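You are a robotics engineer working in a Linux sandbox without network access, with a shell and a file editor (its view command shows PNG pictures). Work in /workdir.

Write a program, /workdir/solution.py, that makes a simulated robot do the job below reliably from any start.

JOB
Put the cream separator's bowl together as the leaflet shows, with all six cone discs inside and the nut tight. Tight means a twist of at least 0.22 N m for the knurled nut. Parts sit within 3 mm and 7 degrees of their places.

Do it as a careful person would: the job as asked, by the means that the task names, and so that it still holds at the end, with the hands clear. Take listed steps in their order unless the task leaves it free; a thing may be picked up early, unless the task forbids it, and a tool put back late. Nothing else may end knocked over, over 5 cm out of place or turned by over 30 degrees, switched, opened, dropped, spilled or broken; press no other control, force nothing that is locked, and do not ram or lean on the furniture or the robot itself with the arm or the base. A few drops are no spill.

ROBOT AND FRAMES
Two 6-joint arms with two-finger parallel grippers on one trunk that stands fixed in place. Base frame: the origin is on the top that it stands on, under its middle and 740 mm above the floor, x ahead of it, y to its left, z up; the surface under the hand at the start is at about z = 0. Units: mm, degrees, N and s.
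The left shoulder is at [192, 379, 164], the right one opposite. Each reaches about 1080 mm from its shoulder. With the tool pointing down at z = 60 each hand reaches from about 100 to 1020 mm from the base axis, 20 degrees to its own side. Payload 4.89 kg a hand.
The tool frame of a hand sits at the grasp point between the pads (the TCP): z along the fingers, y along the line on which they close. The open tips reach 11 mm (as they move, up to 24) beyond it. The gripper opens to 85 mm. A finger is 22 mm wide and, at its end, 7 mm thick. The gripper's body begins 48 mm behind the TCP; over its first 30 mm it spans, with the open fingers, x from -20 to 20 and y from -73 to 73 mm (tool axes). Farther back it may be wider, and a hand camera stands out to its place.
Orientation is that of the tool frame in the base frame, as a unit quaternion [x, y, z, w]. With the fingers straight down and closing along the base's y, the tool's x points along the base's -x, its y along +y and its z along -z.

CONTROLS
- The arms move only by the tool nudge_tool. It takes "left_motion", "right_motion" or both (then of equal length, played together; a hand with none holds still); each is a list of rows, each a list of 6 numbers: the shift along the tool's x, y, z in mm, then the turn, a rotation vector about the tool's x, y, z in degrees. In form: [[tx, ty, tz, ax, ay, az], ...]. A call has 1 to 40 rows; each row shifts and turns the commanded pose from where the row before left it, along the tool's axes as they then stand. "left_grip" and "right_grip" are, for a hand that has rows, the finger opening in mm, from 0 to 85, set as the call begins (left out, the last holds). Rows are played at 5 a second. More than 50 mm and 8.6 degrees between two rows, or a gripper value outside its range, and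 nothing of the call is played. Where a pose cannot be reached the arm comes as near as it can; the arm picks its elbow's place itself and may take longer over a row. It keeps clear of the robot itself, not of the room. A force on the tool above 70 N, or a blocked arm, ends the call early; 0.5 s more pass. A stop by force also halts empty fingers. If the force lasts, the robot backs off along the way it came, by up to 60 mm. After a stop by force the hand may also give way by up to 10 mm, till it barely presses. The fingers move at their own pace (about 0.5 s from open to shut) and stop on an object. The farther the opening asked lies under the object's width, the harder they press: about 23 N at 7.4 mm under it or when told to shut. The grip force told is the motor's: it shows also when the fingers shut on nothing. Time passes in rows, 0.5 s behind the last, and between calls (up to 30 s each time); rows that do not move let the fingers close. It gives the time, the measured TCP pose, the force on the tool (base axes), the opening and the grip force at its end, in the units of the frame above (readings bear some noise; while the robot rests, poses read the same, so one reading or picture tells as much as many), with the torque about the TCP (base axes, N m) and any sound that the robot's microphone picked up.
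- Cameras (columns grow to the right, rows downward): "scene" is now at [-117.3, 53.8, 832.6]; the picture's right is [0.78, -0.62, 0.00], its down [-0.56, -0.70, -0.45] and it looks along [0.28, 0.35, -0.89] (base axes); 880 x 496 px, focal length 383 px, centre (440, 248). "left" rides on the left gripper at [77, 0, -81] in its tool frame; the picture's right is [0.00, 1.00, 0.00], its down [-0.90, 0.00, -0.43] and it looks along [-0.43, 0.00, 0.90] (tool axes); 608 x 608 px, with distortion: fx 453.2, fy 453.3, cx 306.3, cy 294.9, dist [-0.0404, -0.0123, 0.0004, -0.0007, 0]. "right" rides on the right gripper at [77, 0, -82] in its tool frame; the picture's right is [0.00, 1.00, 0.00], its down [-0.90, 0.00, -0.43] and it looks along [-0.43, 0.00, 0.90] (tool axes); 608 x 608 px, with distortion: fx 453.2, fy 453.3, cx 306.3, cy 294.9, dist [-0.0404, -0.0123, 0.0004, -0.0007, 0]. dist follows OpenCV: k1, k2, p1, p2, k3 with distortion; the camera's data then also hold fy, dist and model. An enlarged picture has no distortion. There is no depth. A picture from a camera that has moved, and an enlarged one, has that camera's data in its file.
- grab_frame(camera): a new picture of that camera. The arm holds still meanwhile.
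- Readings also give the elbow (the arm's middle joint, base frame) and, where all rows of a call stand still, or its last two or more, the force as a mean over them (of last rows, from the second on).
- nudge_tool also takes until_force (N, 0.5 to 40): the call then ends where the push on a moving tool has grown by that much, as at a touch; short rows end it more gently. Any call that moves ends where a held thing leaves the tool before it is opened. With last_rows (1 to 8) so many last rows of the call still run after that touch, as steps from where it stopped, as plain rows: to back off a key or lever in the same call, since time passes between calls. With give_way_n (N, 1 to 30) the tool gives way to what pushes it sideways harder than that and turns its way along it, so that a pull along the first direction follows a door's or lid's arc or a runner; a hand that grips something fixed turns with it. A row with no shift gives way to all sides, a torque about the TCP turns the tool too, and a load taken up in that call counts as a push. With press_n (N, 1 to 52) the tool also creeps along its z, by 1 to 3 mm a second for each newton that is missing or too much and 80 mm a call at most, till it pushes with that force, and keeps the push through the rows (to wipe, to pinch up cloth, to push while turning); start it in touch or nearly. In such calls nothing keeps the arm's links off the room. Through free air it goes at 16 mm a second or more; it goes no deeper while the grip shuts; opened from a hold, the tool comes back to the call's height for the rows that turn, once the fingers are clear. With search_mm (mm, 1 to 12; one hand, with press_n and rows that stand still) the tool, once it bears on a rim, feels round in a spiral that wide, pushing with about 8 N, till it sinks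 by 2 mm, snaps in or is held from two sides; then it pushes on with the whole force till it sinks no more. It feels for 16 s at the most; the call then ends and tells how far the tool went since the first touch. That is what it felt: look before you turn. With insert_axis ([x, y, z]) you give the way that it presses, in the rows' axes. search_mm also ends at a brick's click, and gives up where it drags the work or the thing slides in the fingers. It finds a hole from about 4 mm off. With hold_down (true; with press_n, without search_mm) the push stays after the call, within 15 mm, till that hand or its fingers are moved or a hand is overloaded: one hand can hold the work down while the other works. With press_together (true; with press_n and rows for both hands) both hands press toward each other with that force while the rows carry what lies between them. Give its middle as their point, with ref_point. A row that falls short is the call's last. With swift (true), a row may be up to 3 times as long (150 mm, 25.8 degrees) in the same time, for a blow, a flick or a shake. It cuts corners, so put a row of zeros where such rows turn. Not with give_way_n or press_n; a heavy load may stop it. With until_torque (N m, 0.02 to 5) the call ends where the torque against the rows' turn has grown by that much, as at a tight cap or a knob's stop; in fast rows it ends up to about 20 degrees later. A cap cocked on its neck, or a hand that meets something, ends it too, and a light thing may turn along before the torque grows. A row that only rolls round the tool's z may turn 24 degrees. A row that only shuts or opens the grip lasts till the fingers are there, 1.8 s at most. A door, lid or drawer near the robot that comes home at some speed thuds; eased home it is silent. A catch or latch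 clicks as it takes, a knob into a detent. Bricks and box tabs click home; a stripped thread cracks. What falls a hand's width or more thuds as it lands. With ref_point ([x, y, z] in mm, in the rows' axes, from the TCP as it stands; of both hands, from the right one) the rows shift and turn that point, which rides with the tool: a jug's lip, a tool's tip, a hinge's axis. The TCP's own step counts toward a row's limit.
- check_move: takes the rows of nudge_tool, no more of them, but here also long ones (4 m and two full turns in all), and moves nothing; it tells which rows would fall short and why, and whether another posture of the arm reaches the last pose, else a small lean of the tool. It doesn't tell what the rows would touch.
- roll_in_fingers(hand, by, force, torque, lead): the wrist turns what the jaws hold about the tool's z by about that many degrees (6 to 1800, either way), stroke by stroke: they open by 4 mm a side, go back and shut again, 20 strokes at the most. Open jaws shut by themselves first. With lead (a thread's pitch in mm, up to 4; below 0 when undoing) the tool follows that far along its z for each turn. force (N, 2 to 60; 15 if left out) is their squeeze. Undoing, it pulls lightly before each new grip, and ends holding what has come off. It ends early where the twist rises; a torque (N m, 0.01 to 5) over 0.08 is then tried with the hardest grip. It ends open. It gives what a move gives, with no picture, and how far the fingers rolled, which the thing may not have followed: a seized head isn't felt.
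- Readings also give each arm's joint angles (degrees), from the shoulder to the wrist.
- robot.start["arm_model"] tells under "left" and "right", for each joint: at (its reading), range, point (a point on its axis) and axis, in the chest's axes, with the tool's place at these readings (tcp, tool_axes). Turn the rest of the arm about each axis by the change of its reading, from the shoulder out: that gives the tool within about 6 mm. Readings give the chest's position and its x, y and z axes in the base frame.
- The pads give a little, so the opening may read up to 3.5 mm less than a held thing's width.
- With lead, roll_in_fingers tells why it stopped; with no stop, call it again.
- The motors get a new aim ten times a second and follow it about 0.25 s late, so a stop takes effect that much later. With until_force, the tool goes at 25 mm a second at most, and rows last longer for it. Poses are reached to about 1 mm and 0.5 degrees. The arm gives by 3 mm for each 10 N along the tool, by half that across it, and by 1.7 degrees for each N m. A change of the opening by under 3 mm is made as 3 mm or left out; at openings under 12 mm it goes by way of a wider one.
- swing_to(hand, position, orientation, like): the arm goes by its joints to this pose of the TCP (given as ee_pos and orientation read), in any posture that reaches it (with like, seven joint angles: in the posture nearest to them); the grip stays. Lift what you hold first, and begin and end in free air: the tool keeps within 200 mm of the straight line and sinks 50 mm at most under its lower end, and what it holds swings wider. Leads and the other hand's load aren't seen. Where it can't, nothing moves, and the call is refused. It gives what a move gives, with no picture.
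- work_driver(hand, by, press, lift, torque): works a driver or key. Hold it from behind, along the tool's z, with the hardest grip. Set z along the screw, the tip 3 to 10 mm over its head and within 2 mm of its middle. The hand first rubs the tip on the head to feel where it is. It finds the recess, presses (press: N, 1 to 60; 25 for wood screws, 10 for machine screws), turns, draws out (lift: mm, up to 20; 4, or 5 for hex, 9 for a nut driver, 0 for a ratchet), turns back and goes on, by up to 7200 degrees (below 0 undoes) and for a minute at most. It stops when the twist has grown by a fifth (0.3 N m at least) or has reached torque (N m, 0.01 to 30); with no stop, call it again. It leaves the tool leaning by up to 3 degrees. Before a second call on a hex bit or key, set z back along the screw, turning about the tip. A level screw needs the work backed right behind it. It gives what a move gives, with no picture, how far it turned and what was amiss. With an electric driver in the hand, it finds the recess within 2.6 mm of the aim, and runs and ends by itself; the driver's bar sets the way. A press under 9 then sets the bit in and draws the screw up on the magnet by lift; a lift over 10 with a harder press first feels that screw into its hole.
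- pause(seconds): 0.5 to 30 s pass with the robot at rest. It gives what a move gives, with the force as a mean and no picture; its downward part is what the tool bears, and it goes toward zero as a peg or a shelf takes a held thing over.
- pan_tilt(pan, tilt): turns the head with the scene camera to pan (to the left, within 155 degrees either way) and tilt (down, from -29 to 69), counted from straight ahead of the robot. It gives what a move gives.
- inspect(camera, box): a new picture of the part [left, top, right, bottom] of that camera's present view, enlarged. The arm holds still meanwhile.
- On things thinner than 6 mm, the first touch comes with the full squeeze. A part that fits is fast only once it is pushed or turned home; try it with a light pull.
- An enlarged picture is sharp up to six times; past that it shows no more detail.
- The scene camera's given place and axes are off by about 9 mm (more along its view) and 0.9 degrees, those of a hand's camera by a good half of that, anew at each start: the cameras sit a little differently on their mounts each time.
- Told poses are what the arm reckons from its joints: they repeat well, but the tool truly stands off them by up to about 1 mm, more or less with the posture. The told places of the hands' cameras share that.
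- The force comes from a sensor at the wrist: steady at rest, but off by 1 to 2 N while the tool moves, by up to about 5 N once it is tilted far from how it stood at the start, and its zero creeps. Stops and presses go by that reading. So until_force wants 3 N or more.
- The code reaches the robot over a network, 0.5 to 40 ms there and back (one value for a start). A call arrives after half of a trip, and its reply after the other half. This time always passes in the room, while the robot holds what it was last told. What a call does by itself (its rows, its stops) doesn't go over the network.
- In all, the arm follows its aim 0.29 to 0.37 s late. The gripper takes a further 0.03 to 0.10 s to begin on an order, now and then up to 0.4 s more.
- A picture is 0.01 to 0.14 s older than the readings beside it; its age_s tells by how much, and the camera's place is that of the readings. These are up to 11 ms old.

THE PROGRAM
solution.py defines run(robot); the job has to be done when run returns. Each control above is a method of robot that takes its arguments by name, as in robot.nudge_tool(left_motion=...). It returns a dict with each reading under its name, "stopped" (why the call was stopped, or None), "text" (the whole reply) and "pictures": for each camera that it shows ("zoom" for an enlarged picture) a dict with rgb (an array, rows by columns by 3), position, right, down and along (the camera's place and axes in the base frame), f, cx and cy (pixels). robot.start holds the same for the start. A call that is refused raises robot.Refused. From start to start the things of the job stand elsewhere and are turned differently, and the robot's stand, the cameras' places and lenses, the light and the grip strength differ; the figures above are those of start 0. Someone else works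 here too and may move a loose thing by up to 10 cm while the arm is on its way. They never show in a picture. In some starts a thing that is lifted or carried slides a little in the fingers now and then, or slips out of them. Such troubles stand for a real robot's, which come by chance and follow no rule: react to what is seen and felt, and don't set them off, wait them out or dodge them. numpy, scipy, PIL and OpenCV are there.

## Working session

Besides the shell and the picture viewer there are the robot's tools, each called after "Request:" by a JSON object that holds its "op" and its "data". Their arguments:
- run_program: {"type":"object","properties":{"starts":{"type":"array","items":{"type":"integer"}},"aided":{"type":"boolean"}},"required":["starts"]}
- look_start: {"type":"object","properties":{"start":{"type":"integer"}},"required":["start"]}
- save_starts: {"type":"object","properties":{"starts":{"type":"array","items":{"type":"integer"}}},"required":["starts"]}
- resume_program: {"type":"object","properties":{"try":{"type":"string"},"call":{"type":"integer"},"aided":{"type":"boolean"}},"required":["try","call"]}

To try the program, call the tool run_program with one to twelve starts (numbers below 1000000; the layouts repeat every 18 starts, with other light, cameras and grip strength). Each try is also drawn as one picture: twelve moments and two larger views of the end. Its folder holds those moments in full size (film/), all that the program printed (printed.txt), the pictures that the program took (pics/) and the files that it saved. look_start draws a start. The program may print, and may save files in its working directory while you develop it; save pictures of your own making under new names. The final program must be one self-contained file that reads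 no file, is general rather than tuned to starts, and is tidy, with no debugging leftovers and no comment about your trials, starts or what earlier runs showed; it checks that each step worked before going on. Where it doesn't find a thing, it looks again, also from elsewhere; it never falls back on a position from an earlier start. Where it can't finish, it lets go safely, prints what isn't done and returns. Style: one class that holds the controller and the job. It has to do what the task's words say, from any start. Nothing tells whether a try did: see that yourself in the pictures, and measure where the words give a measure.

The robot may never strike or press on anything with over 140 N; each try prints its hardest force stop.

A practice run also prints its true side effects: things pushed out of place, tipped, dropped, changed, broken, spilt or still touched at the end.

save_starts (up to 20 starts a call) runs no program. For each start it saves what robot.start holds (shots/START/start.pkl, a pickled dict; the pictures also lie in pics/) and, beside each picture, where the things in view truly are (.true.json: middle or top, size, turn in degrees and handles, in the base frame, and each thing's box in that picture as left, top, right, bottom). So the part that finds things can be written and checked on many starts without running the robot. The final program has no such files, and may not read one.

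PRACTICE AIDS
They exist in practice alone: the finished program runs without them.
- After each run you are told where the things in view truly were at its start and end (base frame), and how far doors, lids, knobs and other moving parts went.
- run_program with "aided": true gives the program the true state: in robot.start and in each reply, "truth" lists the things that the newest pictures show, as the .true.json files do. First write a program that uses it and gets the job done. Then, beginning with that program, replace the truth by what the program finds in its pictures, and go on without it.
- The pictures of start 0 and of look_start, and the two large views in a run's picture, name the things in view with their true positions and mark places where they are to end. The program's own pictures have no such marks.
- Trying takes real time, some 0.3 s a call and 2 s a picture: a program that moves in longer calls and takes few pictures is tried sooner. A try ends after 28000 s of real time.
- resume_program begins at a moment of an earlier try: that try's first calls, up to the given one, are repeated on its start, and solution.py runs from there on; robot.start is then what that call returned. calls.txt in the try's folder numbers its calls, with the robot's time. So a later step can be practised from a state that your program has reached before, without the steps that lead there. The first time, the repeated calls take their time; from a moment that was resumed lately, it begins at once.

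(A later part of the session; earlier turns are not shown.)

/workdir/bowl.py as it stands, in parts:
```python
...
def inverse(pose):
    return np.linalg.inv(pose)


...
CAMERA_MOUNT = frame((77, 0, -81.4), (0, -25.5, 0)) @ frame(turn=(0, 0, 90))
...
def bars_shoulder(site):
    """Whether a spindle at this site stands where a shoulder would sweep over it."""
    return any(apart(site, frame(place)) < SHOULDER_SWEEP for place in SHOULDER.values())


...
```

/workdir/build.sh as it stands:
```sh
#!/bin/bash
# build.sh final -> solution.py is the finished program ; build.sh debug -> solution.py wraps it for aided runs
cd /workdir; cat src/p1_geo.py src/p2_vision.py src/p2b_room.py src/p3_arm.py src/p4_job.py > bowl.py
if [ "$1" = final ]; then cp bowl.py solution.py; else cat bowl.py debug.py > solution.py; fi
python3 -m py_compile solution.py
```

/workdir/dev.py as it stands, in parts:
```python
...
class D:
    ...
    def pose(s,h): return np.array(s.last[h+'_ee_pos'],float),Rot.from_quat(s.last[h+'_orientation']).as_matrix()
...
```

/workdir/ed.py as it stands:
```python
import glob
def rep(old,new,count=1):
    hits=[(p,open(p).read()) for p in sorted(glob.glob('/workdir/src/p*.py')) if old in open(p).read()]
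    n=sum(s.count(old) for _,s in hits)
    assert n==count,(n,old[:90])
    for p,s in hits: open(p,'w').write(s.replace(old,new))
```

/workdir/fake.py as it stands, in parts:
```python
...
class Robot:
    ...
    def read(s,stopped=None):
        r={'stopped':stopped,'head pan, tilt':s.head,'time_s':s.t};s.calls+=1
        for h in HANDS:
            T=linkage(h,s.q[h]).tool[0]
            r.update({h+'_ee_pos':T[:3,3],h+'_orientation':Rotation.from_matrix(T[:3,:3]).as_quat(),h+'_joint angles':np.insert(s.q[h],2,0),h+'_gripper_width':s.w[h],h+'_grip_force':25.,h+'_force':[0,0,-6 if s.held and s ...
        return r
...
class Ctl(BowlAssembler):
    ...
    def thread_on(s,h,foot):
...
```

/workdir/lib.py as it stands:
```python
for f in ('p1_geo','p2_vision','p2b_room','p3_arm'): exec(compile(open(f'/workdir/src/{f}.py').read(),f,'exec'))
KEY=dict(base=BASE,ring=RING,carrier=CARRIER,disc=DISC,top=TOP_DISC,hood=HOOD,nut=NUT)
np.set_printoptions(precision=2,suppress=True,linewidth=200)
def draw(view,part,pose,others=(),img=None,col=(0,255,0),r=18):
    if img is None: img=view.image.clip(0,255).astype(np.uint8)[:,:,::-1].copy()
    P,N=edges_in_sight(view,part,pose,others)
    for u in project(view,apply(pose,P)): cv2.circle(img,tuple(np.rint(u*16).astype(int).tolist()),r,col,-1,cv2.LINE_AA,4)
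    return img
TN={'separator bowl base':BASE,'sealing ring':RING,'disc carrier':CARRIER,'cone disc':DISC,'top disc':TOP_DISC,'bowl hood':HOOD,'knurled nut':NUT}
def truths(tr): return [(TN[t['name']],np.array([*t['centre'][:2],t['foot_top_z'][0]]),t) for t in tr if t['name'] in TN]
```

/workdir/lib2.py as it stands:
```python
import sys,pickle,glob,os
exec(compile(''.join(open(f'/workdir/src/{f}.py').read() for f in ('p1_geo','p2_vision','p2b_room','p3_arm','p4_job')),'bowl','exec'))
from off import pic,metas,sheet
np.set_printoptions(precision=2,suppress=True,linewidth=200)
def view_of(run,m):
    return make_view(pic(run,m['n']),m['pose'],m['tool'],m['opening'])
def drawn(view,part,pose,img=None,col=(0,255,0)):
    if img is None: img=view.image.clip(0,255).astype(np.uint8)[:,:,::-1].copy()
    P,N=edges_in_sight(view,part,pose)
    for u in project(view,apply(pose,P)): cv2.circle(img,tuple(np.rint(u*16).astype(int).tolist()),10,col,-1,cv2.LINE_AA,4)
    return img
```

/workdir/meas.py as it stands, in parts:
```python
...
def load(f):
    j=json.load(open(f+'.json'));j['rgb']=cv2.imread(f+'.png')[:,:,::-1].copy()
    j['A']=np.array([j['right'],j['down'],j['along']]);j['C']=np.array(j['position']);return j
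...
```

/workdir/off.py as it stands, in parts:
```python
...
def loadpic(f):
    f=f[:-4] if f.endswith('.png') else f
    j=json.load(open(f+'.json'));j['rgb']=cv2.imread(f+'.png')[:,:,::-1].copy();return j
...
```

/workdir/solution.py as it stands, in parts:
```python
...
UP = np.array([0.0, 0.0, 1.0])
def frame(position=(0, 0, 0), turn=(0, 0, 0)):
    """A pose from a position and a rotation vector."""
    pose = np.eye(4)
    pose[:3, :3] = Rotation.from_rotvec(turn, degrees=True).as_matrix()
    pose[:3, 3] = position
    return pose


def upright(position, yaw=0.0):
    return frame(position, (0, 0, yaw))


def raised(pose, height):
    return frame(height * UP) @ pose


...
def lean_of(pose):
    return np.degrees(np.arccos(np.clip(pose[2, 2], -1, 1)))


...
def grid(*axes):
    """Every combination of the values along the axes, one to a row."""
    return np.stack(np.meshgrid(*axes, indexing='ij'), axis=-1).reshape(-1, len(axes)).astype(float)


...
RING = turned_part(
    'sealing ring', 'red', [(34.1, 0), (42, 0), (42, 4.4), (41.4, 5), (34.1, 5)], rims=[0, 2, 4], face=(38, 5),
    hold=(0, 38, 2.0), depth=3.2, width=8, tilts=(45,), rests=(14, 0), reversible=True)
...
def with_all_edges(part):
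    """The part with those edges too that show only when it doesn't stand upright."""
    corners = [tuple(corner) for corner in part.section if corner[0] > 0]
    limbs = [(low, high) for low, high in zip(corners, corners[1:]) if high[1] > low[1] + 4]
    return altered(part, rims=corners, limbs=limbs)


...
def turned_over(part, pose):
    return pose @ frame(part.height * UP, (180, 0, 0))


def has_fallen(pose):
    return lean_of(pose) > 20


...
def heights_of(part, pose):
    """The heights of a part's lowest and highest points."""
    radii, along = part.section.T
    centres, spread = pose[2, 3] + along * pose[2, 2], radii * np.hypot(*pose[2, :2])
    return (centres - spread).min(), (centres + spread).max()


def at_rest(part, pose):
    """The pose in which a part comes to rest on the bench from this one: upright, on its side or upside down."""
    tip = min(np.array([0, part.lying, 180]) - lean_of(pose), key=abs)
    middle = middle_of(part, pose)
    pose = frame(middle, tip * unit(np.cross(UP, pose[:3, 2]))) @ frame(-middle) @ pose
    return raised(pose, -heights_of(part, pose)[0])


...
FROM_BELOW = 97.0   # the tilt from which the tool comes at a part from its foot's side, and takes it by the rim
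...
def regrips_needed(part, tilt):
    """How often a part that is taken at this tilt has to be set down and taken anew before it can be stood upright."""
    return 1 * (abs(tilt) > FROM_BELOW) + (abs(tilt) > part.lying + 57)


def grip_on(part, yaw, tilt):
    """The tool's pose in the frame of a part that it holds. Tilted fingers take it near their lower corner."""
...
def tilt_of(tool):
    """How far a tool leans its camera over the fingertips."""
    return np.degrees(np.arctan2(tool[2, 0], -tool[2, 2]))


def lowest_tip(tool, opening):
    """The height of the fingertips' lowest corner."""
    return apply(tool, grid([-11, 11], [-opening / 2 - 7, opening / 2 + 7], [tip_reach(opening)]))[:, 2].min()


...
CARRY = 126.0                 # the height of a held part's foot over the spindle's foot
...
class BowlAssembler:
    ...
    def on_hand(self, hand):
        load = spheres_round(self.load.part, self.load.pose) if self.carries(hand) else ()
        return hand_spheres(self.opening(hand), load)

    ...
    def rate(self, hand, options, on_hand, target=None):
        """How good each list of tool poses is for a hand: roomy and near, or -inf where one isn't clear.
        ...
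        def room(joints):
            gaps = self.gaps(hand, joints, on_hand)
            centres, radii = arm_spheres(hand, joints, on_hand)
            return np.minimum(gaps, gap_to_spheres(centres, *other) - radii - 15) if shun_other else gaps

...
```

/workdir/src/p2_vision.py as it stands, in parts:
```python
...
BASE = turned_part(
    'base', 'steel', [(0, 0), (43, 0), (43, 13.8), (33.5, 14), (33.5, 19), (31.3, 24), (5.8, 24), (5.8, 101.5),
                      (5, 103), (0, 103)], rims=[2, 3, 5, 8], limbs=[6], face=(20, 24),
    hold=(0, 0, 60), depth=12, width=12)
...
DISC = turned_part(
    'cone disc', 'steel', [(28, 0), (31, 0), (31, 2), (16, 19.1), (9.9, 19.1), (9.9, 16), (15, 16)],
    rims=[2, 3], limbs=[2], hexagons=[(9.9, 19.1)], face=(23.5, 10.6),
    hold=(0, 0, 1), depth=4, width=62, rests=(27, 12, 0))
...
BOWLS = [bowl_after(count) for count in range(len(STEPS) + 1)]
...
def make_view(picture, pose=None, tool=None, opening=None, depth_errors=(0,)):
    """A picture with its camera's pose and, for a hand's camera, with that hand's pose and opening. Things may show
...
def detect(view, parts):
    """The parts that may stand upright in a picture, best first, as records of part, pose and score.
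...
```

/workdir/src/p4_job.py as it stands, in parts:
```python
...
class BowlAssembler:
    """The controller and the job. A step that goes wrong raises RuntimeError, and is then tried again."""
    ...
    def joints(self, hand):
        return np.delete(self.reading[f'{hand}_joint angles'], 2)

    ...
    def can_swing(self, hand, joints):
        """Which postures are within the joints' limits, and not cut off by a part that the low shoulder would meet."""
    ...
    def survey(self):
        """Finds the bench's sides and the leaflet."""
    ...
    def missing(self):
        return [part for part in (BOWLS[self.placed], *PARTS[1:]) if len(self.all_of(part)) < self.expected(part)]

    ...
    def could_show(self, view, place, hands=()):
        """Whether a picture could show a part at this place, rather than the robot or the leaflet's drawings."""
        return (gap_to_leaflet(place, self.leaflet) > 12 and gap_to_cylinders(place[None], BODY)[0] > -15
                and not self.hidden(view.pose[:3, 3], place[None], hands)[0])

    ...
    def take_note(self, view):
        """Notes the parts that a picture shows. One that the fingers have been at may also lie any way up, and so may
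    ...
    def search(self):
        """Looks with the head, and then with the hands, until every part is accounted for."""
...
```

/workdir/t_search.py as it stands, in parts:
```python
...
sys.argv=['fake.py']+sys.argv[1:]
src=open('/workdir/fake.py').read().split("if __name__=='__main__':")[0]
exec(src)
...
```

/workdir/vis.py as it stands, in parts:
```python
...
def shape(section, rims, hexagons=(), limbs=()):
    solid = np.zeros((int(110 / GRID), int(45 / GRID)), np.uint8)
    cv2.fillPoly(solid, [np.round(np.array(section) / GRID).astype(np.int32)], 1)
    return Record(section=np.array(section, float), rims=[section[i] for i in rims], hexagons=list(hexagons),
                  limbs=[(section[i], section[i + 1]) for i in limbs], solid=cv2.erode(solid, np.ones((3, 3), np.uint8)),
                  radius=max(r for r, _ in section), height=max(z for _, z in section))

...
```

```bash
cd /workdir && cat fake.py; cat allfake.sh fsum.sh
```

```text
"""kinematic stand-in for the simulator: tests planning only. usage: fake.py seed layout..."""
import sys,pickle,glob,os,time,traceback
os.environ['OMP_NUM_THREADS']=os.environ['OPENBLAS_NUM_THREADS']='1'
exec(compile(''.join(open(f'/workdir/src/{f}.py').read() for f in ('p1_geo','p2_vision','p2b_room','p3_arm','p4_job')),'bowl','exec'))
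np.set_printoptions(precision=0,suppress=True,linewidth=200)
TN={'separator bowl base':BASE,'sealing ring':RING,'disc carrier':CARRIER,'cone disc':DISC,'top disc':TOP_DISC,'bowl hood':HOOD,'knurled nut':NUT}
DATA={int(f.split('start')[1].split('/')[0])%18:f for f in glob.glob('/workdir/runs/01[78]_*/data.pkl')}
V=os.environ.get('V')
def settle(part,pose,lean=None,az=None):
    m=middle_of(part,pose)
    if lean is None:
        l=lean_of(pose);lean=0 if l<62 else 180 if l>part.lying+24 else part.lying;az=np.degrees(np.arctan2(pose[1,2],pose[0,2]))+90
    if lean==0: return upright((*m[:2],0),yaw_of(pose))
    p=frame(m,lean*heading(az))@frame(-part.height/2*UP);return raised(p,-heights_of(part,p)[0])
def seen_as(o): return turned_over(o.part,o.pose) if o.part.reversible and o.pose[2,2]<-.01 else o.pose.copy()
class Robot:
    class Refused(Exception): pass
    def __init__(s,layout,seed):
        s.d=pickle.load(open(DATA[layout],'rb'));s.rng=np.random.default_rng(seed*100+layout);st=s.d['start'];s.seed=seed
        tr=dict(enumerate(pickle.load(open('/workdir/layouts.pkl','rb'))[layout]))
        s.obj=[Record(part=TN[t['name']],pose=upright((*t['centre'][:2],TN[t['name']].rests[0]),t['yaw'] if TN[t['name']].hexagons else 0)) for t in tr.values() if t['name'] in TN]
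        assert len(s.obj)==12,len(s.obj)
        s.base=next(o for o in s.obj if o.part is BASE);s.on=[]
        s.q={h:np.delete(st[h+'_joint angles'],2) for h in HANDS};s.w={h:85. for h in HANDS};s.held=None;s.head=(0,0);s.t=0;s.calls=0
        s.cmd={h:linkage(h,s.q[h]).tool[0] for h in HANDS};s.start=s.read();s.turned=0;s.events=[];s.moves=list(s.rng.uniform(10,500,2 if seed else 0))
    def read(s,stopped=None):
        r={'stopped':stopped,'head pan, tilt':s.head,'time_s':s.t};s.calls+=1
        for h in HANDS:
            T=linkage(h,s.q[h]).tool[0]
            r.update({h+'_ee_pos':T[:3,3],h+'_orientation':Rotation.from_matrix(T[:3,:3]).as_quat(),h+'_joint angles':np.insert(s.q[h],2,0),h+'_gripper_width':s.w[h],h+'_grip_force':25.,h+'_force':[0,0,-6 if s.held and s.held[1].part is NUT else 0],h+'_wrist_torque':[0,0,.4*(s.w[h]<40)]})
        return r
    def someone(s):
        if not s.moves or s.t<min(s.moves): return
        tools=[linkage(h,s.q[h]).tool[0] for h in HANDS]
        loose=[o for o in s.obj if all(o is not x for x in s.on) and o.part not in(DISC,RING) and all(np.linalg.norm(t[:3,3]-o.pose[:3,3])>230 for t in tools)]
        loose+=[o for o in loose if o is s.base]*2
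        if not loose: return
        s.moves.remove(min(s.moves));o=loose[s.rng.integers(len(loose))];c=s.ctl
        for _ in range(100):
            p=o.pose[:3,3]+s.rng.uniform(50,100)*heading(s.rng.uniform(0,360))
            cyl=[k for x in s.obj if x is not o and all(x is not y for y in s.on) for k in cylinders_round(x.part,x.pose)]+c.fixtures+MAST_FOOT+COLUMN['left']+COLUMN['right']
            if gap_to_cylinders(p[None],cyl)[0]>o.part.radius+12 and gap_to_leaflet(p[None],c.leaflet)[0]>o.part.radius+12 and c.on_bench(p[None],60)[0]:
                d=frame(p-o.pose[:3,3]);s.events.append(f'{o.part.name}{o.pose[:2,3]}->{p[:2]}@{c.done}')
                for x in [o]+(s.on if o is s.base else []): x.pose=d@x.pose
                return
    def pan_tilt(s,pan,tilt): s.head=(pan,tilt);s.t+=1;return s.read()
    def wide(s): return s.d['wide'][HEAD_POSES.index(s.head)]
    def grab_frame(s,camera): return {**s.read(),'pictures':{'scene':s.wide()}}
    def inspect(s,camera,box):
        s.t+=1
        if camera=='scene': w=s.wide();p={**w,'rgb':None,'size':np.array([box[2]-box[0],box[3]-box[1]]),'cx':w['cx']-box[0],'cy':w['cy']-box[1],'head':True}
        else: p=dict(rgb=None,size=np.array([608,608]),f=453.,cx=304,cy=304,head=False,hand=camera)
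        return {**s.read(),'pictures':{'zoom':p}}
    def swing_to(s,hand,position,orientation,like):
        s.q[hand]=np.delete(like,2);s.cmd[hand]=linkage(hand,s.q[hand]).tool[0];s.t+=1.1;s.carry(hand);s.clash();return s.read()
    def clash(s):
        (a,ra),(b,rb)=[arm_spheres(h,s.q[h],hand_spheres(s.w[h])) for h in HANDS]
        g=(cdist(a[0],b[0])-ra[:,None]-rb).min()
        if g<-5 and not any(e.startswith('ARMS') for e in s.events[-1:]): s.events.append(f'ARMS{g:.0f}@{s.ctl.done}')
    def carry(s,h):
        if s.held and s.held[0]==h:
            new=s.cmd[h]@s.held[2]
            if s.held[1] is s.base:
                for x in s.on: x.pose=new@inverse(s.base.pose)@x.pose
            s.held[1].pose=new
    def nudge_tool(s,**a):
        h='left' if 'left_motion' in a else 'right';g=a[h+'_grip'];T=s.cmd[h];s.t+=.5+.2*len(a[h+'_motion']);s.someone()
        if g==0 and s.w[h]>0 and not(s.held and s.held[0]==h):
            near=[o for o in s.obj if all(o is not x for x in s.on[:10]) and apart(o.pose,T)<(50 if o.part is RING else 22+55*has_fallen(o.pose)) and T[2,3]<heights_of(o.part,o.pose)[1]+30]
            o=max(near,key=lambda o:o.pose[2,3]) if near else None
            s.w[h]=width_at(o.part,tilt_of(inverse(o.pose)@T)) if o else 0.
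            if o and all(o is not x for x in s.on): s.held=(h,o,inverse(T)@o.pose)
        elif g>0:
            s.w[h]=g
            if s.held and s.held[0]==h:
                o=s.held[1];s.held=None
                if o is not s.base and apart(o.pose,s.base.pose)<3: o.pose=upright((*s.base.pose[:2,3],STEPS[len(s.on)][1]+10*(o.part is NUT)),yaw_of(o.pose));s.on.append(o)
                else: o.pose=settle(o.part,o.pose)
        for row in a[h+'_motion']:
            row=np.array(row);assert np.linalg.norm(row[:3])<=50 and np.linalg.norm(row[3:])<=24
            T=T@frame(row[:3],row[3:]);stop=None
            if s.held and s.held[0]==h and 'until_force' in a:
                o=s.held[1];p=T@s.held[2]
                floor=(THREAD_TOP if o.part is NUT and p[2,2]>0 else STEPS[len(s.on)][1]) if o is not s.base and apart(p,s.base.pose)<3 else 0
                low=heights_of(o.part,p)[0]
                if low<floor: T=raised(T,floor-low);stop='touch'
            if s.held and 'press_n' in a and s.held[1].pose[2,2]<0: T=raised(T,91-heights_of(NUT,T@s.held[2])[0])
            if 'until_torque' in a:
                s.turned+=row[5];s.on[-1].pose[2,3]=max(91,101-s.turned/180)
                if s.turned>1800: stop='torque'
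            q=joints_for(h,T)
            if not np.isfinite(q).all(): s.events.append('UNREACHABLE');stop='short';break
            q[5]=s.q[h][5]+wrap(q[5]-s.q[h][5]);q[3]=s.q[h][3]+wrap(q[3]-s.q[h][3])
            if abs(q-s.q[h]).max()>40: s.events.append(f'JUMP{s.q[h]}{q}')
            if abs(q[5])>172: s.events.append(f'SPIN{q}')
            s.q[h]=q;s.cmd[h]=T;s.carry(h);s.clash()
            if stop: break
        if V: print('   ',h[0],len(a[h+'_motion']),s.cmd[h][:3,3],s.q[h],s.w[h])
        return s.read(stop)
real_make_view=make_view
def make_view(p,pose=None,tool=None,opening=None,depth_errors=(0,)):
    if p['rgb'] is not None: return real_make_view(p)
    if pose is None: pose=np.eye(4);pose[:3]=np.c_[p['right'],p['down'],p['along'],p['position']]
    return Record(depth_errors=(0,),size=p['size'],pose=pose,f=p['f'],centre=np.array([p['cx'],p['cy']]),tool=tool,opening=opening,head=p['head'],hand=p.get('hand'))
def real(part):
    if any(part is b for b in BOWLS) or part.name=='base': return [R.base]
    return [o for o in R.obj if o.part.name==part.name]
def visible(view,part,pose,share=.6):
    pts=apply(pose,part.radius*heading(np.arange(0,360,30)))
    ok=in_sight(view,pts,[]) & ~R.ctl.hidden(view.pose[:3,3],pts+10*UP,HANDS if view.head else [OTHER[view.hand]])
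    return ok.mean()>share and not(part is BOWLS[0] and not view.head and apply(inverse(view.pose),pose[:3,3])[2]>440)
def detect(view,parts):
    out=[]
    for part in parts:
        for o in real(part):
            ext=np.vstack([part.radius*heading(np.arange(0,360,45)),part.height*UP])
            if all(o is not x for x in R.on) and o.pose[2,3]<30 and lean_of(seen_as(o))<5 and in_picture(view,apply(o.pose,ext)).all() and visible(view,part,o.pose):
                out.append(Record(part=part,pose=frame(R.err if view.head else (0,0,0))@seen_as(o),score=.8+.1*(not view.head)))
    return out
def fit(view,part,guess,spread,others=(),pivot=None):
    o=min(real(part),key=lambda o:np.linalg.norm(o.pose[:3,3]-guess[:3,3]))
    p=same(o,guess)
    return (p,.9) if apart(p,guess)<spread[0]+4 else (guess,.2)
def same(o,guess): return turned_over(o.part,o.pose) if o.part.reversible and o.pose[:3,2]@guess[:3,2]<0 else o.pose.copy()
def likeness(view,part,pose,others=()):
    o=min(real(part),key=lambda o:np.linalg.norm(o.pose[:3,3]-pose[:3,3]))
    return .9 if np.linalg.norm(same(o,pose)[:3,3]-pose[:3,3])<1 and visible(view,part,pose,.35) else .1
def has_colour(*a): return True
def refine(views,part,pose,free,others=(),reaches=None): return pose,.9
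def patches_of(view,part): return [middle_of(part,o.pose) for o in real(part) if all(o is not x for x in R.on) and visible(view,part,o.pose)]
def agreement(view,part,pose): return likeness(view,part,pose)
def best_of(views,part,poses):
    p=max(poses,key=lambda p:likeness(views[-1],part,p)+likeness(views[0],part,p));return p,max(likeness(v,part,p) for v in views)
def fit_any_way(view,part,place):
    o=min(real(part),key=lambda o:np.linalg.norm(o.pose[:3,3]-place))
    return Record(part=part,pose=seen_as(o) if np.linalg.norm((middle_of(part,o.pose)-place)[:2])<30 else frame(place),score=.8)
class Ctl(BowlAssembler):
    def survey(s):
        f=f'/tmp/survey{L}.pkl'
        if not os.path.exists(f):
            super().survey();pickle.dump((s.sides,s.leaflet,[Record(size=v.size,pose=v.pose,f=v.f,centre=v.centre) for v in s.head_views]),open(f,'wb'))
        s.sides,s.leaflet,s.head_views=pickle.load(open(f,'rb'))
        if R.seed:
            s.leaflet=s.leaflet@upright((*R.rng.normal(0,8,2),0),R.rng.normal(0,2))
            for x in s.sides: x.offset+=R.rng.normal(0,10)
    def follow(s,h,corners,ending=()):
        if s.carries(h):
            z=max((linkage(h,postures_between(a,b)).tool@s.load.pose)[:,2,3].max() for a,b in zip(corners,corners[1:]))
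            if z>175: s.log.append(f'^{z:.0f}')
        super().follow(h,corners,ending)
    dropped=()
    def thread_on(s,h,foot):
        o=R.held[1];part=o.part
        if not os.environ.get('DROP') or part is DISC or part.name in s.dropped: return super().thread_on(h,foot)
        s.dropped+=(part.name,);rng=R.rng;share=rng.random()
        cyl=[k for x in R.obj if x is not o and all(x is not y for y in R.on) for k in cylinders_round(x.part,x.pose)+stand_under(x.part,x.pose)]+s.fixtures+BODY
        lean=0 if part is RING else rng.choice([part.lying,part.lying,180] if part in(NUT,TOP_DISC) else [part.lying,0])
        while True:
            p=(share*o.pose[:3,3]+(1-share)*R.base.pose[:3,3]+rng.normal(0,55,3))*[1,1,0];r=np.hypot(part.radius,part.height/2*(lean>0))
            if gap_to_cylinders(p[None],cyl)[0]>r and gap_to_leaflet(p[None],s.leaflet)[0]>r+5 and s.on_bench(p[None],30)[0]: break
        o.pose=settle(part,upright(p),lean,rng.uniform(0,360));R.held=None;R.w[h]=0.;s.log.append(f'DROP{p[:2]}{lean}')
        s.set_fingers(h,0)
    def take(s,h,t):
        t.part is DISC and os.environ.get('DROP') or s.log.append(h[0].upper()+':'+t.part.name.split()[0][:4]);V and print('TAKE',h,t.part.name,t.pose[:3,3]);super().take(h,t)
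    def put_down(s,h,sites): a=s.tool(h);super().put_down(h,sites);s.log.append(f'->{s.things[-1].pose[:2,3]}{lean_of(s.things[-1].pose):.0f}')
    def plan(s,h,g,shun_other):
        p=super().plan(h,g,shun_other)
        if V: print('PLAN',h,shun_other,s.joints(h),g,None if p is None else len(p))
        return p
    def look_from_elsewhere(s,*a): s.log.append('?');return super().look_from_elsewhere(*a)
if __name__=='__main__':
  seed=int(sys.argv[1])
  for L in (map(int,sys.argv[2:]) if sys.argv[2:] else range(18)):
    R=Robot(L,seed);R.err=np.r_[R.rng.normal(0,9,2),0];c=R.ctl=Ctl(R);c.log=[];t0=time.time()
    try: c.run()
    except Exception: traceback.print_exc()
    print(f'== L{L} seed{seed} done {c.done} sim {R.t:.0f} calls {R.calls} cpu {time.time()-t0:.0f}',' '.join(c.log),R.events,flush=True)
#!/bin/bash
cd /workdir; (for s in "$@"; do python3 fake.py $s 0 1 2 3 4 5 6 7 8; done > /tmp/f0.txt 2>&1 & for s in "$@"; do python3 fake.py $s 9 10 11 12 13 14 15 16 17; done > /tmp/f1.txt 2>&1; wait); cat /tmp/f0.txt /tmp/f1.txt | grep -v "^The bowl is\|^Not done\|slipped out of" | uniq -c | sed 's/^ *//; s/cone/c/g' | cut -c1-700
#!/bin/bash
cat /tmp/f0.txt /tmp/f1.txt | grep -v "^The bowl is\|^Not done\|slipped out of\|nut slid over" | uniq -c | sed -E 's/^ *//; s/->\[[^]]*\]/>/g; s/DROP\[[^]]*\]/!/g; s/([LR]):[a-z]+ ?/\1/g; s/ seed[0-9]+//; s/ calls [0-9]+//' | cut -c1-260
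```

```bash
cd /workdir && cat > t436.py <<'EOF'
from unaided import *
st=pickle.load(open('shots/436/start.pkl','rb'))
P=lambda n,k='zoom':loadpic(f'runs/044_start436/pics/%03d_{k}'%n)
class Rb:
    start=st;Refused=KeyError;n=0
    def pan_tilt(s,pan,tilt): return {'head pan, tilt':(pan,tilt)}
    def grab_frame(s,camera): s.n+=2;return {'pictures':{'scene':P(s.n,'scene')}}
c=BowlAssembler(Rb());c.survey()
def show(n): print(n,' '.join(f'{t.part.name.split()[0][:4]}({t.pose[0,3]:.0f},{t.pose[1,3]:.0f}){t.score:.2f}' for t in c.things),[p.name for p in c.missing()])
for n in (7,8,9,13,16,21,22,24,27,30,33):
    p=P(n)
    if p['rgb'].shape[0]==p['rgb'].shape[1]:
        cam=make_view(p).pose;tool=cam@inverse(CAMERA_MOUNT);v=make_view(p,cam,tool,85,(0,-14,14))
        print('   ',[(f.part.name[:4],f.pose[:2,3].round().tolist(),round(float(f.score),2)) for f in detect(v,[BASE,DISC]) if f.score>.55])
    else: v=make_view(p)
    c.take_note(v);show(n)
    if n==16:
        j=c.joints('left');sw=np.arange(-60,100,10.);J=np.tile(j,(len(sw),1));J[:,0]=sw;print(sw[c.can_swing('left',J)])
EOF
python3 t436.py
```

```text
7 top(107,10)0.95 seal(225,117)0.89 nut(275,203)0.88 hood(60,112)0.87 disc(330,155)0.71 ['base', 'cone disc']
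8 top(107,10)0.95 seal(225,117)0.90 nut(275,203)0.88 hood(60,112)0.87 cone(324,379)0.77 cone(391,311)0.76 disc(330,155)0.73 ['base', 'cone disc']
9 top(107,10)0.95 seal(225,117)0.90 nut(275,203)0.88 hood(60,112)0.87 cone(324,379)0.77 cone(391,311)0.76 disc(330,155)0.73 ['base', 'cone disc']
    [('cone', [342.0, 377.0], 0.82), ('cone', [411.0, 310.0], 0.76), ('cone', [478.0, 378.0], 0.7), ('base', [412.0, 447.0], 0.69), ('cone', [342.0, 388.0], 0.66), ('base', [411.0, 447.0], 0.66), ('base', [138.0, 311.0], 0.65), ('cone', [342.0, 396.0], 0.62), ('cone', [413.0, 319.0], 0.6), ('base', [139.0, 312.0], 0.59), ('cone', [488.0, 397.0], 0.56), ('cone', [250.0, 118.0], 0.56), ('cone', [483.0, 389.0], 0.56)]
13 top(127,4)0.96 nut(295,200)0.93 seal(225,117)0.90 hood(79,107)0.89 disc(351,153)0.83 cone(342,377)0.82 cone(391,311)0.76 cone(478,378)0.70 base(412,447)0.69 ['cone disc']
16 top(127,4)0.96 nut(295,200)0.93 seal(225,117)0.90 hood(79,107)0.89 disc(351,153)0.83 cone(342,377)0.82 cone(391,311)0.76 cone(478,378)0.70 base(412,447)0.69 ['cone disc']
[-60. -50. -40. -30. -20. -10.   0.  10.  20.  30.  40.  50.  60.  70.  80.  90.]
21 top(127,4)0.96 nut(295,200)0.93 seal(225,117)0.90 hood(79,107)0.89 disc(351,153)0.83 cone(391,446)0.82 cone(342,377)0.82 cone(391,311)0.77 cone(478,378)0.70 ['base', 'cone disc']
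22 top(127,4)0.96 nut(295,200)0.93 seal(225,117)0.90 hood(79,107)0.89 disc(351,153)0.83 cone(391,446)0.82 cone(342,377)0.82 cone(391,311)0.77 cone(478,378)0.70 ['base', 'cone disc']
24 top(127,4)0.96 nut(295,200)0.93 seal(225,117)0.90 hood(79,107)0.89 disc(351,153)0.83 cone(391,446)0.82 cone(342,377)0.82 cone(391,311)0.77 cone(478,378)0.70 ['base', 'cone disc']
27 top(127,4)0.96 nut(295,200)0.93 seal(225,117)0.90 hood(79,107)0.89 cone(393,431)0.83 disc(351,153)0.83 cone(342,377)0.82 cone(394,296)0.80 cone(478,378)0.70 ['base', 'cone disc']
30 top(127,4)0.96 nut(295,200)0.93 seal(225,117)0.90 hood(79,107)0.89 cone(393,431)0.83 disc(351,153)0.83 cone(342,377)0.82 cone(394,296)0.80 cone(478,378)0.70 ['base', 'cone disc']
    [('base', [143.0, 314.0], 0.7), ('base', [142.0, 314.0], 0.61), ('base', [144.0, 313.0], 0.58)]
33 top(127,4)0.96 nut(295,200)0.93 seal(225,117)0.90 hood(84,109)0.89 cone(393,431)0.83 disc(351,153)0.83 cone(342,377)0.82 cone(394,296)0.80 cone(478,378)0.70 base(143,314)0.70 ['cone disc']
```

```bash
cd /workdir && cat > t_bs.py <<'EOF'
import re,glob,pickle,numpy as np
L=pickle.load(open('layouts.pkl','rb'))
for f in sorted(glob.glob('runs/0[23]*/log.txt')):
    n=int(f.split('start')[1].split('/')[0]);b=np.array([t for t in L[n%18] if 'base' in t['name']][0]['centre'][:2]);out=[]
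    for line in open(f):
        if line.startswith(('TAKE','STEP 2')): break
        m=re.search(r'NOTE.*base\((-?\d+),(-?\d+),-?\d+\)([\d.]+)',line)
        if m:
            s=f"{m[3]}{'' if np.hypot(*(np.array([int(m[1]),int(m[2])])-b))<45 else '!'}"
            if s not in out: out.append(s)
    print(n%18,' '.join(out),end=' | ')
EOF
python3 t_bs.py | tr '|' '\n' | sed 's/^ *//' | sort -n | awk '{k=$1;$1="";a[k]=a[k]" ;"$0} END{for(k in a)print k,a[k]}' | sort -n
```

```text
0  ; 0.69 ; 0.80 ; 0.82 0.79 ; 0.87
1  ; 0.78 ; 0.79 ; 0.81 ; 0.81 ; 0.82 0.70
2  ; 0.82 ; 0.83 0.84 ; 0.84 ; 0.85 ; 0.86
3  ; 0.82 ; 0.83 ; 0.83
4  ; 0.61! ; 0.63 ; 0.64 ; 0.65 ; 0.67 ; 0.69 ; 0.78
5  ; 0.78 0.80 ; 0.78 0.80 ; 0.79 ; 0.80 ; 0.80 ; 0.82 0.78
6  ; 0.80 ; 0.80 ; 0.80 ; 0.80 0.82
7  ; 0.76 ; 0.76 0.80 ; 0.76 0.81 0.72 ; 0.80 0.81 0.73
8  ; 0.66 ; 0.74 ; 0.80 ; 0.84
9  ; 0.79 ; 0.79 0.75 ; 0.80 ; 0.81
10  ; 0.79 ; 0.79 ; 0.79 ; 0.82 ; 0.83
11  ; 0.86 0.74
12  ; 0.75 0.81 ; 0.78 ; 0.80 ; 0.86
13  ; 0.80 0.81 ; 0.80 0.81 ; 0.81
14  ; 0.80
15  ; 0.78 0.79 ; 0.82 0.87
16  ; 0.78 0.83 0.79 ; 0.83 ; 0.84 ; 0.87 0.85 0.84 ; 0.90 0.81
17  ; 0.61! ; 0.67 ; 0.79 0.74 ; 0.85
```

```bash
cd /workdir && cat > /tmp/e3.py <<'EOF'
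import sys;sys.path.insert(0,'/workdir')
from ed import rep
rep('''        """Adds what was found to the things known, keeping the best matches of each kind."""
''','''        """Adds what was found to the things known, keeping the best matches of each kind. A bowl that leaves both
        shoulders free to sweep has to match better at first, as the real one may be hidden under one of them."""
''')
rep('''        found = [thing for thing in found if thing.score > least and self.could_show(view, thing.pose[:3, 3])]
''','''        strict = [thing.part is BOWLS[0] and not self.troubles and not bars_shoulder(thing.pose) for thing in found]
        found = [thing for thing, more in zip(found, strict)
                 if thing.score > least + 0.1 * more and self.could_show(view, thing.pose[:3, 3])]
''')
EOF
python3 /tmp/e3.py && python3 t436.py | tail -12 && sed -i 's/^def patches_of(view,part)/def places_of(view,part)/' fake.py && cat > /tmp/ts.sed <<'EOF'
s/patches=\[p for p in patches_of/patches=[p for p in places_of/
s/patches\[:1\]/patches[:2]/
EOF
sed -i -f /tmp/ts.sed t_study.py && (python3 t_study.py 0 > s0n.txt 2>&1 & python3 t_study.py 1 > s1n.txt 2>&1; wait); paste -d'\n' <(cat s0.txt s1.txt | head -3) ; cat s0n.txt s1n.txt | wc -l
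```

```text
9 top(107,10)0.95 seal(225,117)0.90 nut(275,203)0.88 hood(60,112)0.87 cone(324,379)0.77 cone(391,311)0.76 disc(330,155)0.73 ['base', 'cone disc']
    [('cone', [342.0, 377.0], 0.82), ('cone', [411.0, 310.0], 0.76), ('cone', [478.0, 378.0], 0.7), ('base', [412.0, 447.0], 0.69), ('cone', [342.0, 388.0], 0.66), ('base', [411.0, 447.0], 0.66), ('base', [138.0, 311.0], 0.65), ('cone', [342.0, 396.0], 0.62), ('cone', [413.0, 319.0], 0.6), ('base', [139.0, 312.0], 0.59), ('cone', [488.0, 397.0], 0.56), ('cone', [250.0, 118.0], 0.56), ('cone', [483.0, 389.0], 0.56)]
13 top(127,4)0.96 nut(295,200)0.93 seal(225,117)0.90 hood(79,107)0.89 disc(351,153)0.83 cone(342,377)0.82 cone(391,311)0.76 cone(478,378)0.70 base(138,311)0.65 ['cone disc']
16 top(127,4)0.96 nut(295,200)0.93 seal(225,117)0.90 hood(79,107)0.89 disc(351,153)0.83 cone(342,377)0.82 cone(391,311)0.76 cone(478,378)0.70 base(138,311)0.65 ['cone disc']
[ 0. 10. 20. 30. 40. 50. 60. 70. 80. 90.]
21 top(127,4)0.96 nut(295,200)0.93 seal(225,117)0.90 hood(79,107)0.89 disc(351,153)0.83 cone(391,446)0.82 cone(342,377)0.82 cone(391,311)0.77 cone(478,378)0.70 base(138,311)0.65 ['cone disc']
22 top(127,4)0.96 nut(295,200)0.93 seal(225,117)0.90 hood(79,107)0.89 disc(351,153)0.83 cone(391,446)0.82 cone(342,377)0.82 cone(391,311)0.77 cone(478,378)0.70 base(138,311)0.65 ['cone disc']
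24 top(127,4)0.96 nut(295,200)0.93 seal(225,117)0.90 hood(79,107)0.89 disc(351,153)0.83 cone(391,446)0.82 cone(342,377)0.82 cone(391,311)0.77 cone(478,378)0.70 base(138,311)0.65 ['cone disc']
27 top(127,4)0.96 nut(295,200)0.93 seal(225,117)0.90 hood(79,107)0.89 cone(393,431)0.83 disc(351,153)0.83 cone(342,377)0.82 cone(394,296)0.80 cone(478,378)0.70 base(138,311)0.65 ['cone disc']
30 top(127,4)0.96 nut(295,200)0.93 seal(225,117)0.90 hood(79,107)0.89 cone(393,431)0.83 disc(351,153)0.83 cone(342,377)0.82 cone(394,296)0.80 cone(478,378)0.70 base(138,311)0.65 ['cone disc']
    [('base', [143.0, 314.0], 0.7), ('base', [142.0, 314.0], 0.61), ('base', [144.0, 313.0], 0.58)]
33 top(127,4)0.96 nut(295,200)0.93 seal(225,117)0.90 hood(84,109)0.89 cone(393,431)0.83 disc(351,153)0.83 cone(342,377)0.82 cone(394,296)0.80 cone(478,378)0.70 base(143,314)0.70 ['cone disc']
('030_start256', 26, 'sealing ring', 0, 14.0, (14.0, 0), [(2.5, 5.0, 3.3, 0.82), (0.6, 0.2, 1.1, 0.88)])
('030_start256', 37, 'disc carrier', 1, 24.0, (24.0, 0), [(0.0, -0.5, 0.0, 0.85)])
('030_start256', 41, 'cone disc', 2, 26.0, (26.0, 0), [(0.0, -0.3, 0.0, 0.85)])
63
```

```bash
cd /workdir && cat s0n.txt s1n.txt | sed -E 's/\| old[^|]*//' | cut -c1-110 | sort -k3,3 | awk '{print}' 
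```

```text
270 44 disc ca z 17.0 tilt 113 | new 112 [-0.8 -0.4  1.2] 0.69
272 75 disc ca z 18.0 tilt 111 | new 112 [-0.3 -0.2  0.2] 0.78
274 39 disc ca z 18.0 tilt 111 | new 112 [ 0.4 -0.   0.2] 0.81
274 52 disc ca z 25.0 tilt 0 | new 0 [-0.9  0.1 -0.5] 0.88
277 25 disc ca z 18.0 tilt 111 | new 112 [ 0.5 -0.3  0.2] 0.72
277 36 disc ca z 18.0 tilt 111 | new 180 [ 9.5 -6.7  6.5] 0.45
277 47 disc ca z 28.0 tilt 8 | new 8 [-0.4  0.  -0.4] 0.81
279 24 disc ca z 18.0 tilt 115 | new 112 [-0.3  0.4  0.2] 0.89
283 29 disc ca z 25.0 tilt 0 | new 0 [ 0.8  0.8 -0.5] 0.93
283 45 disc ca z 17.0 tilt 113 | new 112 [ 0.1 -0.1  1.2] 0.83
283 48 disc ca z 25.0 tilt 0 | new 0 [ 0.2  0.8 -0.5] 0.92
283 52 disc ca z 25.0 tilt 0 | new 0 [-0.6 -1.1 -0.5] 0.90
286 44 disc ca z 25.0 tilt 0 | new 0 [-0.2  0.3 -0.5] 0.89
287 45 disc ca z 17.0 tilt 113 | new 112 [-0.2 -1.1  1.2] 0.92
287 48 disc ca z 25.0 tilt 0 | new 0 [-0.4  0.6 -0.5] 0.90
292 31 disc ca z 18.0 tilt 111 | new 112 [ 0.9 -0.5  0.2] 0.90
292 34 disc ca z 18.0 tilt 111 | new 112 [-0.4  1.   0.2] 0.91
292 37 disc ca z 25.0 tilt 0 | new 0 [ 0.4 -0.3 -0.5] 0.90
294 43 disc ca z 18.0 tilt 111 | new 112 [-0.1  0.7  0.2] 0.84
294 46 disc ca z 25.0 tilt 0 | new 0 [ 0.7  0.5 -0.5] 0.91
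295 30 disc ca z 18.0 tilt 111 | new 112 [ 0.2 -0.1  0.2] 0.85
295 33 disc ca z 18.0 tilt 111 | new 112 [0.4 0.4 0.2] 0.85
295 36 disc ca z 25.0 tilt 0 | new 0 [-0.2  0.1 -0.5] 0.92
296 36 disc ca z 26.0 tilt 94 | new 94 [ 0.4 -0.3  0.8] 0.67
296 39 disc ca z 25.0 tilt 0 | new 0 [-0.1 -0.7 -0.5] 0.91
274 85 hood z 36.0 tilt 0 | new 0 [-0.4  0.4  0. ] 0.82
274 93 nut z 16.0 tilt 90 | new 90 [-0.2  0.7  1.3] 0.64
292 102 nut z 16.0 tilt 90 | new 90 [0.4 0.8 1.3] 0.72
292 105 nut z 16.0 tilt 90 | new 90 [-0.   0.6  1.3] 0.74
292 108 nut z 8.0 tilt 0 | new 0 [ 0.1  0.1 -0.5] 0.91
292 85 nut z 8.0 tilt 0 | new 0 [ 0.2  0.2 -0.5] 0.94
292 91 nut z 16.0 tilt 90 | new 90 [0.  0.1 1.3] 0.78
292 94 nut z 8.0 tilt 180 | new 0 [ 0.4 -0.  -0.5] 0.93
295 102 nut z 8.0 tilt 180 | new 0 [ 0.9  0.  -0.5] 0.91
295 110 nut z 16.0 tilt 90 | new 90 [ 1.1 -0.5  1.3] 0.74
295 114 nut z 8.0 tilt 0 | new 0 [ 0.4  0.7 -0.5] 0.94
295 84 nut z 8.0 tilt 180 | new 0 [ 0.8  0.6 -0.5] 0.93
295 90 nut z 8.0 tilt 180 | new 0 [ 0.5  1.  -0.5] 0.94
270 29 sealing z 18.0 tilt 23 | new 23 [-0.1  0.9 -0.7] 0.86
286 29 sealing z 19.0 tilt 23 | new 24 [ 0.  -0.7  0.7] 0.84
287 29 sealing z 3.0 tilt 0 | new 180 [-0.4 -0.8 -0.5] 1.02
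291 38 sealing z 19.0 tilt 24 | new 24 [ 0.8  0.5 -0.3] 0.83
291 40 sealing z 20.0 tilt 25 | new 25 [0.1 0.7 0.1] 0.82
291 42 sealing z 20.0 tilt 25 | new 25 [-0.1 -0.3 -1.1] 0.82
291 44 sealing z 20.0 tilt 25 | new 25 [ 0.2  0.2 -0.1] 0.84
291 46 sealing z 20.0 tilt 25 | new 25 [-0.1  0.3 -1. ] 0.83
291 48 sealing z 20.0 tilt 25 | new 25 [0.2 0.3 0. ] 0.86
291 50 sealing z 19.0 tilt 24 | new 24 [ 0.2  0.4 -0.6] 0.85
293 31 sealing z 19.0 tilt 24 | new 24 [0.6 0.4 0.9] 0.88
294 24 sealing z 17.0 tilt 0 | new 0 [ 1.4  1.1 -1.9] 0.92
295 19 sealing z 16.0 tilt 19 | new 18 [ 0.9 -0.1 -1.5] 0.93
296 25 sealing z 10.0 tilt 169 | new 10 [-0.5  0.3 -0.3] 0.93
274 78 top dis z 17.0 tilt 0 | new 0 [-0.3 -0.6 -0.5] 0.96
277 76 top dis z 17.0 tilt 180 | new 180 [-0.3 -0.1 -0.5] 0.93
277 90 top dis z 17.0 tilt 180 | new 180 [ 0.7  0.4 -0.5] 0.92
286 72 top dis z 17.0 tilt 0 | new 0 [-0.6  0.1 -0.5] 0.97
287 80 top dis z 21.0 tilt 118 | new 117 [ 0.3 -0.7  0. ] 0.84
287 83 top dis z 17.0 tilt 0 | new 0 [-0.  -0.3 -0.5] 0.78
292 69 top dis z 17.0 tilt 0 | new 0 [-0.2  0.6 -0.5] 0.96
292 75 top dis z 17.0 tilt 0 | new 0 [-0.4  0.2 -0.5] 0.86
295 68 top dis z 17.0 tilt 0 | new 0 [ 0.5 -0.5 -0.5] 0.97
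296 73 top dis z 17.0 tilt 180 | new 180 [ 0.  -0.3 -0.5] 0.93
296 77 top dis z 23.0 tilt 13 | new 13 [0.3 0.3 1.3] 0.85
```

```bash
cd /workdir && cat > /tmp/e4.py <<'EOF'
import sys;sys.path.insert(0,'/workdir')
from ed import rep
rep('''    for resting in (at_rest(part, free), at_rest(part, turned_over(part, free))):
''','''    for stance in [free] if part.reversible else [free, turned_over(part, free)]:
        resting = at_rest(part, stance)
''')
rep('''    """How often a part that is taken at this tilt has to be set down and taken anew before it can be stood upright."""
    return 1 * (abs(tilt) > FROM_BELOW) + (abs(tilt) > part.lying + 57)
''','''    """How often a part that is taken at this tilt has to be set down and taken anew before it can be stood upright.
    A disc doesn't stay on its side, but it can be tipped onto its foot from a grip that turns the camera up."""
    if part is DISC:
        return 1 * ((tilt < -FROM_BELOW) | (tilt > 147))
    return 1 * (abs(tilt) > FROM_BELOW) + (abs(tilt) > part.lying + 57)


def stances_for(part, tilt):
    """How a part that is held at this tilt may be set down: its leans, the gaps under it, and the tilt of the next
    grip if that needs room. Held from its side, it may be let go leaning, and sinks onto its foot."""
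    regrips = regrips_needed(part, tilt)
    if regrips and part is DISC:
        return [180], [0], [135]
    if regrips:
        leans, next_tilt = ([part.lying, part.lying + 15], 90) if regrips == 1 else ([180], 135)
        return leans, [0], [np.copysign(next_tilt, tilt)]
    if tilt > FROM_BELOW:
        return [60], [8, 20, 32], []
    return np.arange(0, np.clip(abs(tilt) - 27, 1, 46), 15), [0], []
''')
rep('''        """The tool's poses that set the load on a site as near to upright as its grip allows, or None. Held from its
        side, a part may be set down leaning, and drops onto its foot. Held from below, it is laid on its side or at
        least so that there is room for a next grip from farther up."""
        part, grip = self.load.part, inverse(self.load.pose)
        tilt, options, next_grips = tilt_of(grip), [], []
        if regrips_needed(part, tilt) == 0:
            leans = np.arange(0, np.clip(abs(tilt) - 27, 1, 46), 15)
        else:
            leans, next_tilt = ((part.lying, part.lying + 15), 90) if regrips_needed(part, tilt) == 1 else ((180,), 135)
            next_grips = [grip_on(part, np.degrees(np.arctan2(-grip[0, 1], grip[1, 1])), np.copysign(next_tilt, tilt))]
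        leans, yaws = grid(leans, np.arange(0, 360, 20)).T
        for lean, yaw in zip(leans, yaws):
            stance = upright(site[:3, 3], yaw) @ frame(turn=-np.copysign(lean, tilt) * grip[:3, 1])
            stance = stance @ frame(-part.height / 2 * UP)
            tool = raised(stance @ grip, -min(heights_of(part, stance)[0], lowest_tip(stance @ grip, self.load.width)))
            options.append([raised(tool, CARRY), raised(tool, 50), tool])
            options[-1] += [tool @ self.load.pose @ next_grip for next_grip in next_grips]
        ratings = self.rate(hand, options, self.on_hand(hand), Record(part=part, pose=site)) - leans
''','''        """The tool's poses that set the load on a site as near to upright as its grip allows, or None."""
        part, grip = self.load.part, inverse(self.load.pose)
        tilt, options = tilt_of(grip), []
        leans, gaps, next_tilts = stances_for(part, tilt)
        next_grips = [grip_on(part, np.degrees(np.arctan2(-grip[0, 1], grip[1, 1])), other) for other in next_tilts]
        leans, gaps, yaws = grid(leans, gaps, np.arange(0, 360, 20)).T
        for lean, gap, yaw in zip(leans, gaps, yaws):
            stance = upright(site[:3, 3], yaw) @ frame(turn=-np.copysign(lean, tilt) * grip[:3, 1])
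            stance = stance @ frame(-part.height / 2 * UP)
            lowest = min(heights_of(part, stance)[0], lowest_tip(stance @ grip, self.load.width))
            tool = raised(stance @ grip, gap - lowest)
            options.append([raised(tool, CARRY - gap), raised(tool, 50), tool])
            options[-1] += [tool @ self.load.pose @ next_grip for next_grip in next_grips]
        ratings = self.rate(hand, options, self.on_hand(hand), Record(part=part, pose=site)) - leans - 3 * gaps
''')
rep('''if lean_of(pose) < 60 else pose''','''if lean_of(pose) < 70 else pose''')
rep('''        shape = with_all_edges(part) if lean_of(guess) > 60 else part
''','''        shape = with_all_edges(part) if lean_of(guess) > 60 or lean_of(self.load.pose) < 80 else part
''')
rep('''        may_have_fallen = has_fallen(thing.pose) or self.troubles and thing.pose[2, 3] < 22 and thing is not self.bowl
''','''        upset = (self.troubles or part.name in self.dropped) and thing is not self.bowl
        may_have_fallen = has_fallen(thing.pose) or upset and thing.pose[2, 3] < 22
''')
EOF
python3 /tmp/e4.py && python3 - <<'EOF'
s=open('/workdir/fake.py').read()
s=s.replace("l=lean_of(pose);lean=0 if l<62 else 180 if l>part.lying+24 else part.lying","l=lean_of(pose);lean=(0 if l<70 else 180) if part is DISC else 0 if l<62 else 180 if l>part.lying+24 else part.lying")
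s=s.replace("if not os.environ.get('DROP') or part is DISC or part.name in s.dropped: return super().thread_on(h,foot)\n        s.dropped+=(part.name,)","if not os.environ.get('DROP') or (part is DISC)!=(os.environ['DROP']=='2') or part.name in s.fell or part is DISC and R.rng.random()<.6 and s.done<7: return super().thread_on(h,foot)\n        s.fell+=(part.name,)")
s=s.replace("    dropped=()\n","    fell=()\n")
s=s.replace("lean=0 if part is RING else rng","lean=0 if part is RING else 180 if part is DISC else rng")
s=s.replace("t.part is DISC and os.environ.get('DROP') or","t.part is DISC and t.pose[2,3]>22 and os.environ.get('DROP') or")
open('/workdir/fake.py','w').write(s)
EOF
./build.sh final; awk 'length>120' solution.py; time DROP=2 ./allfake.sh 1
```

```text
Still running in the background as job /tmp/bash_jobs.1000/ae511661db08 (pid 18545).
```

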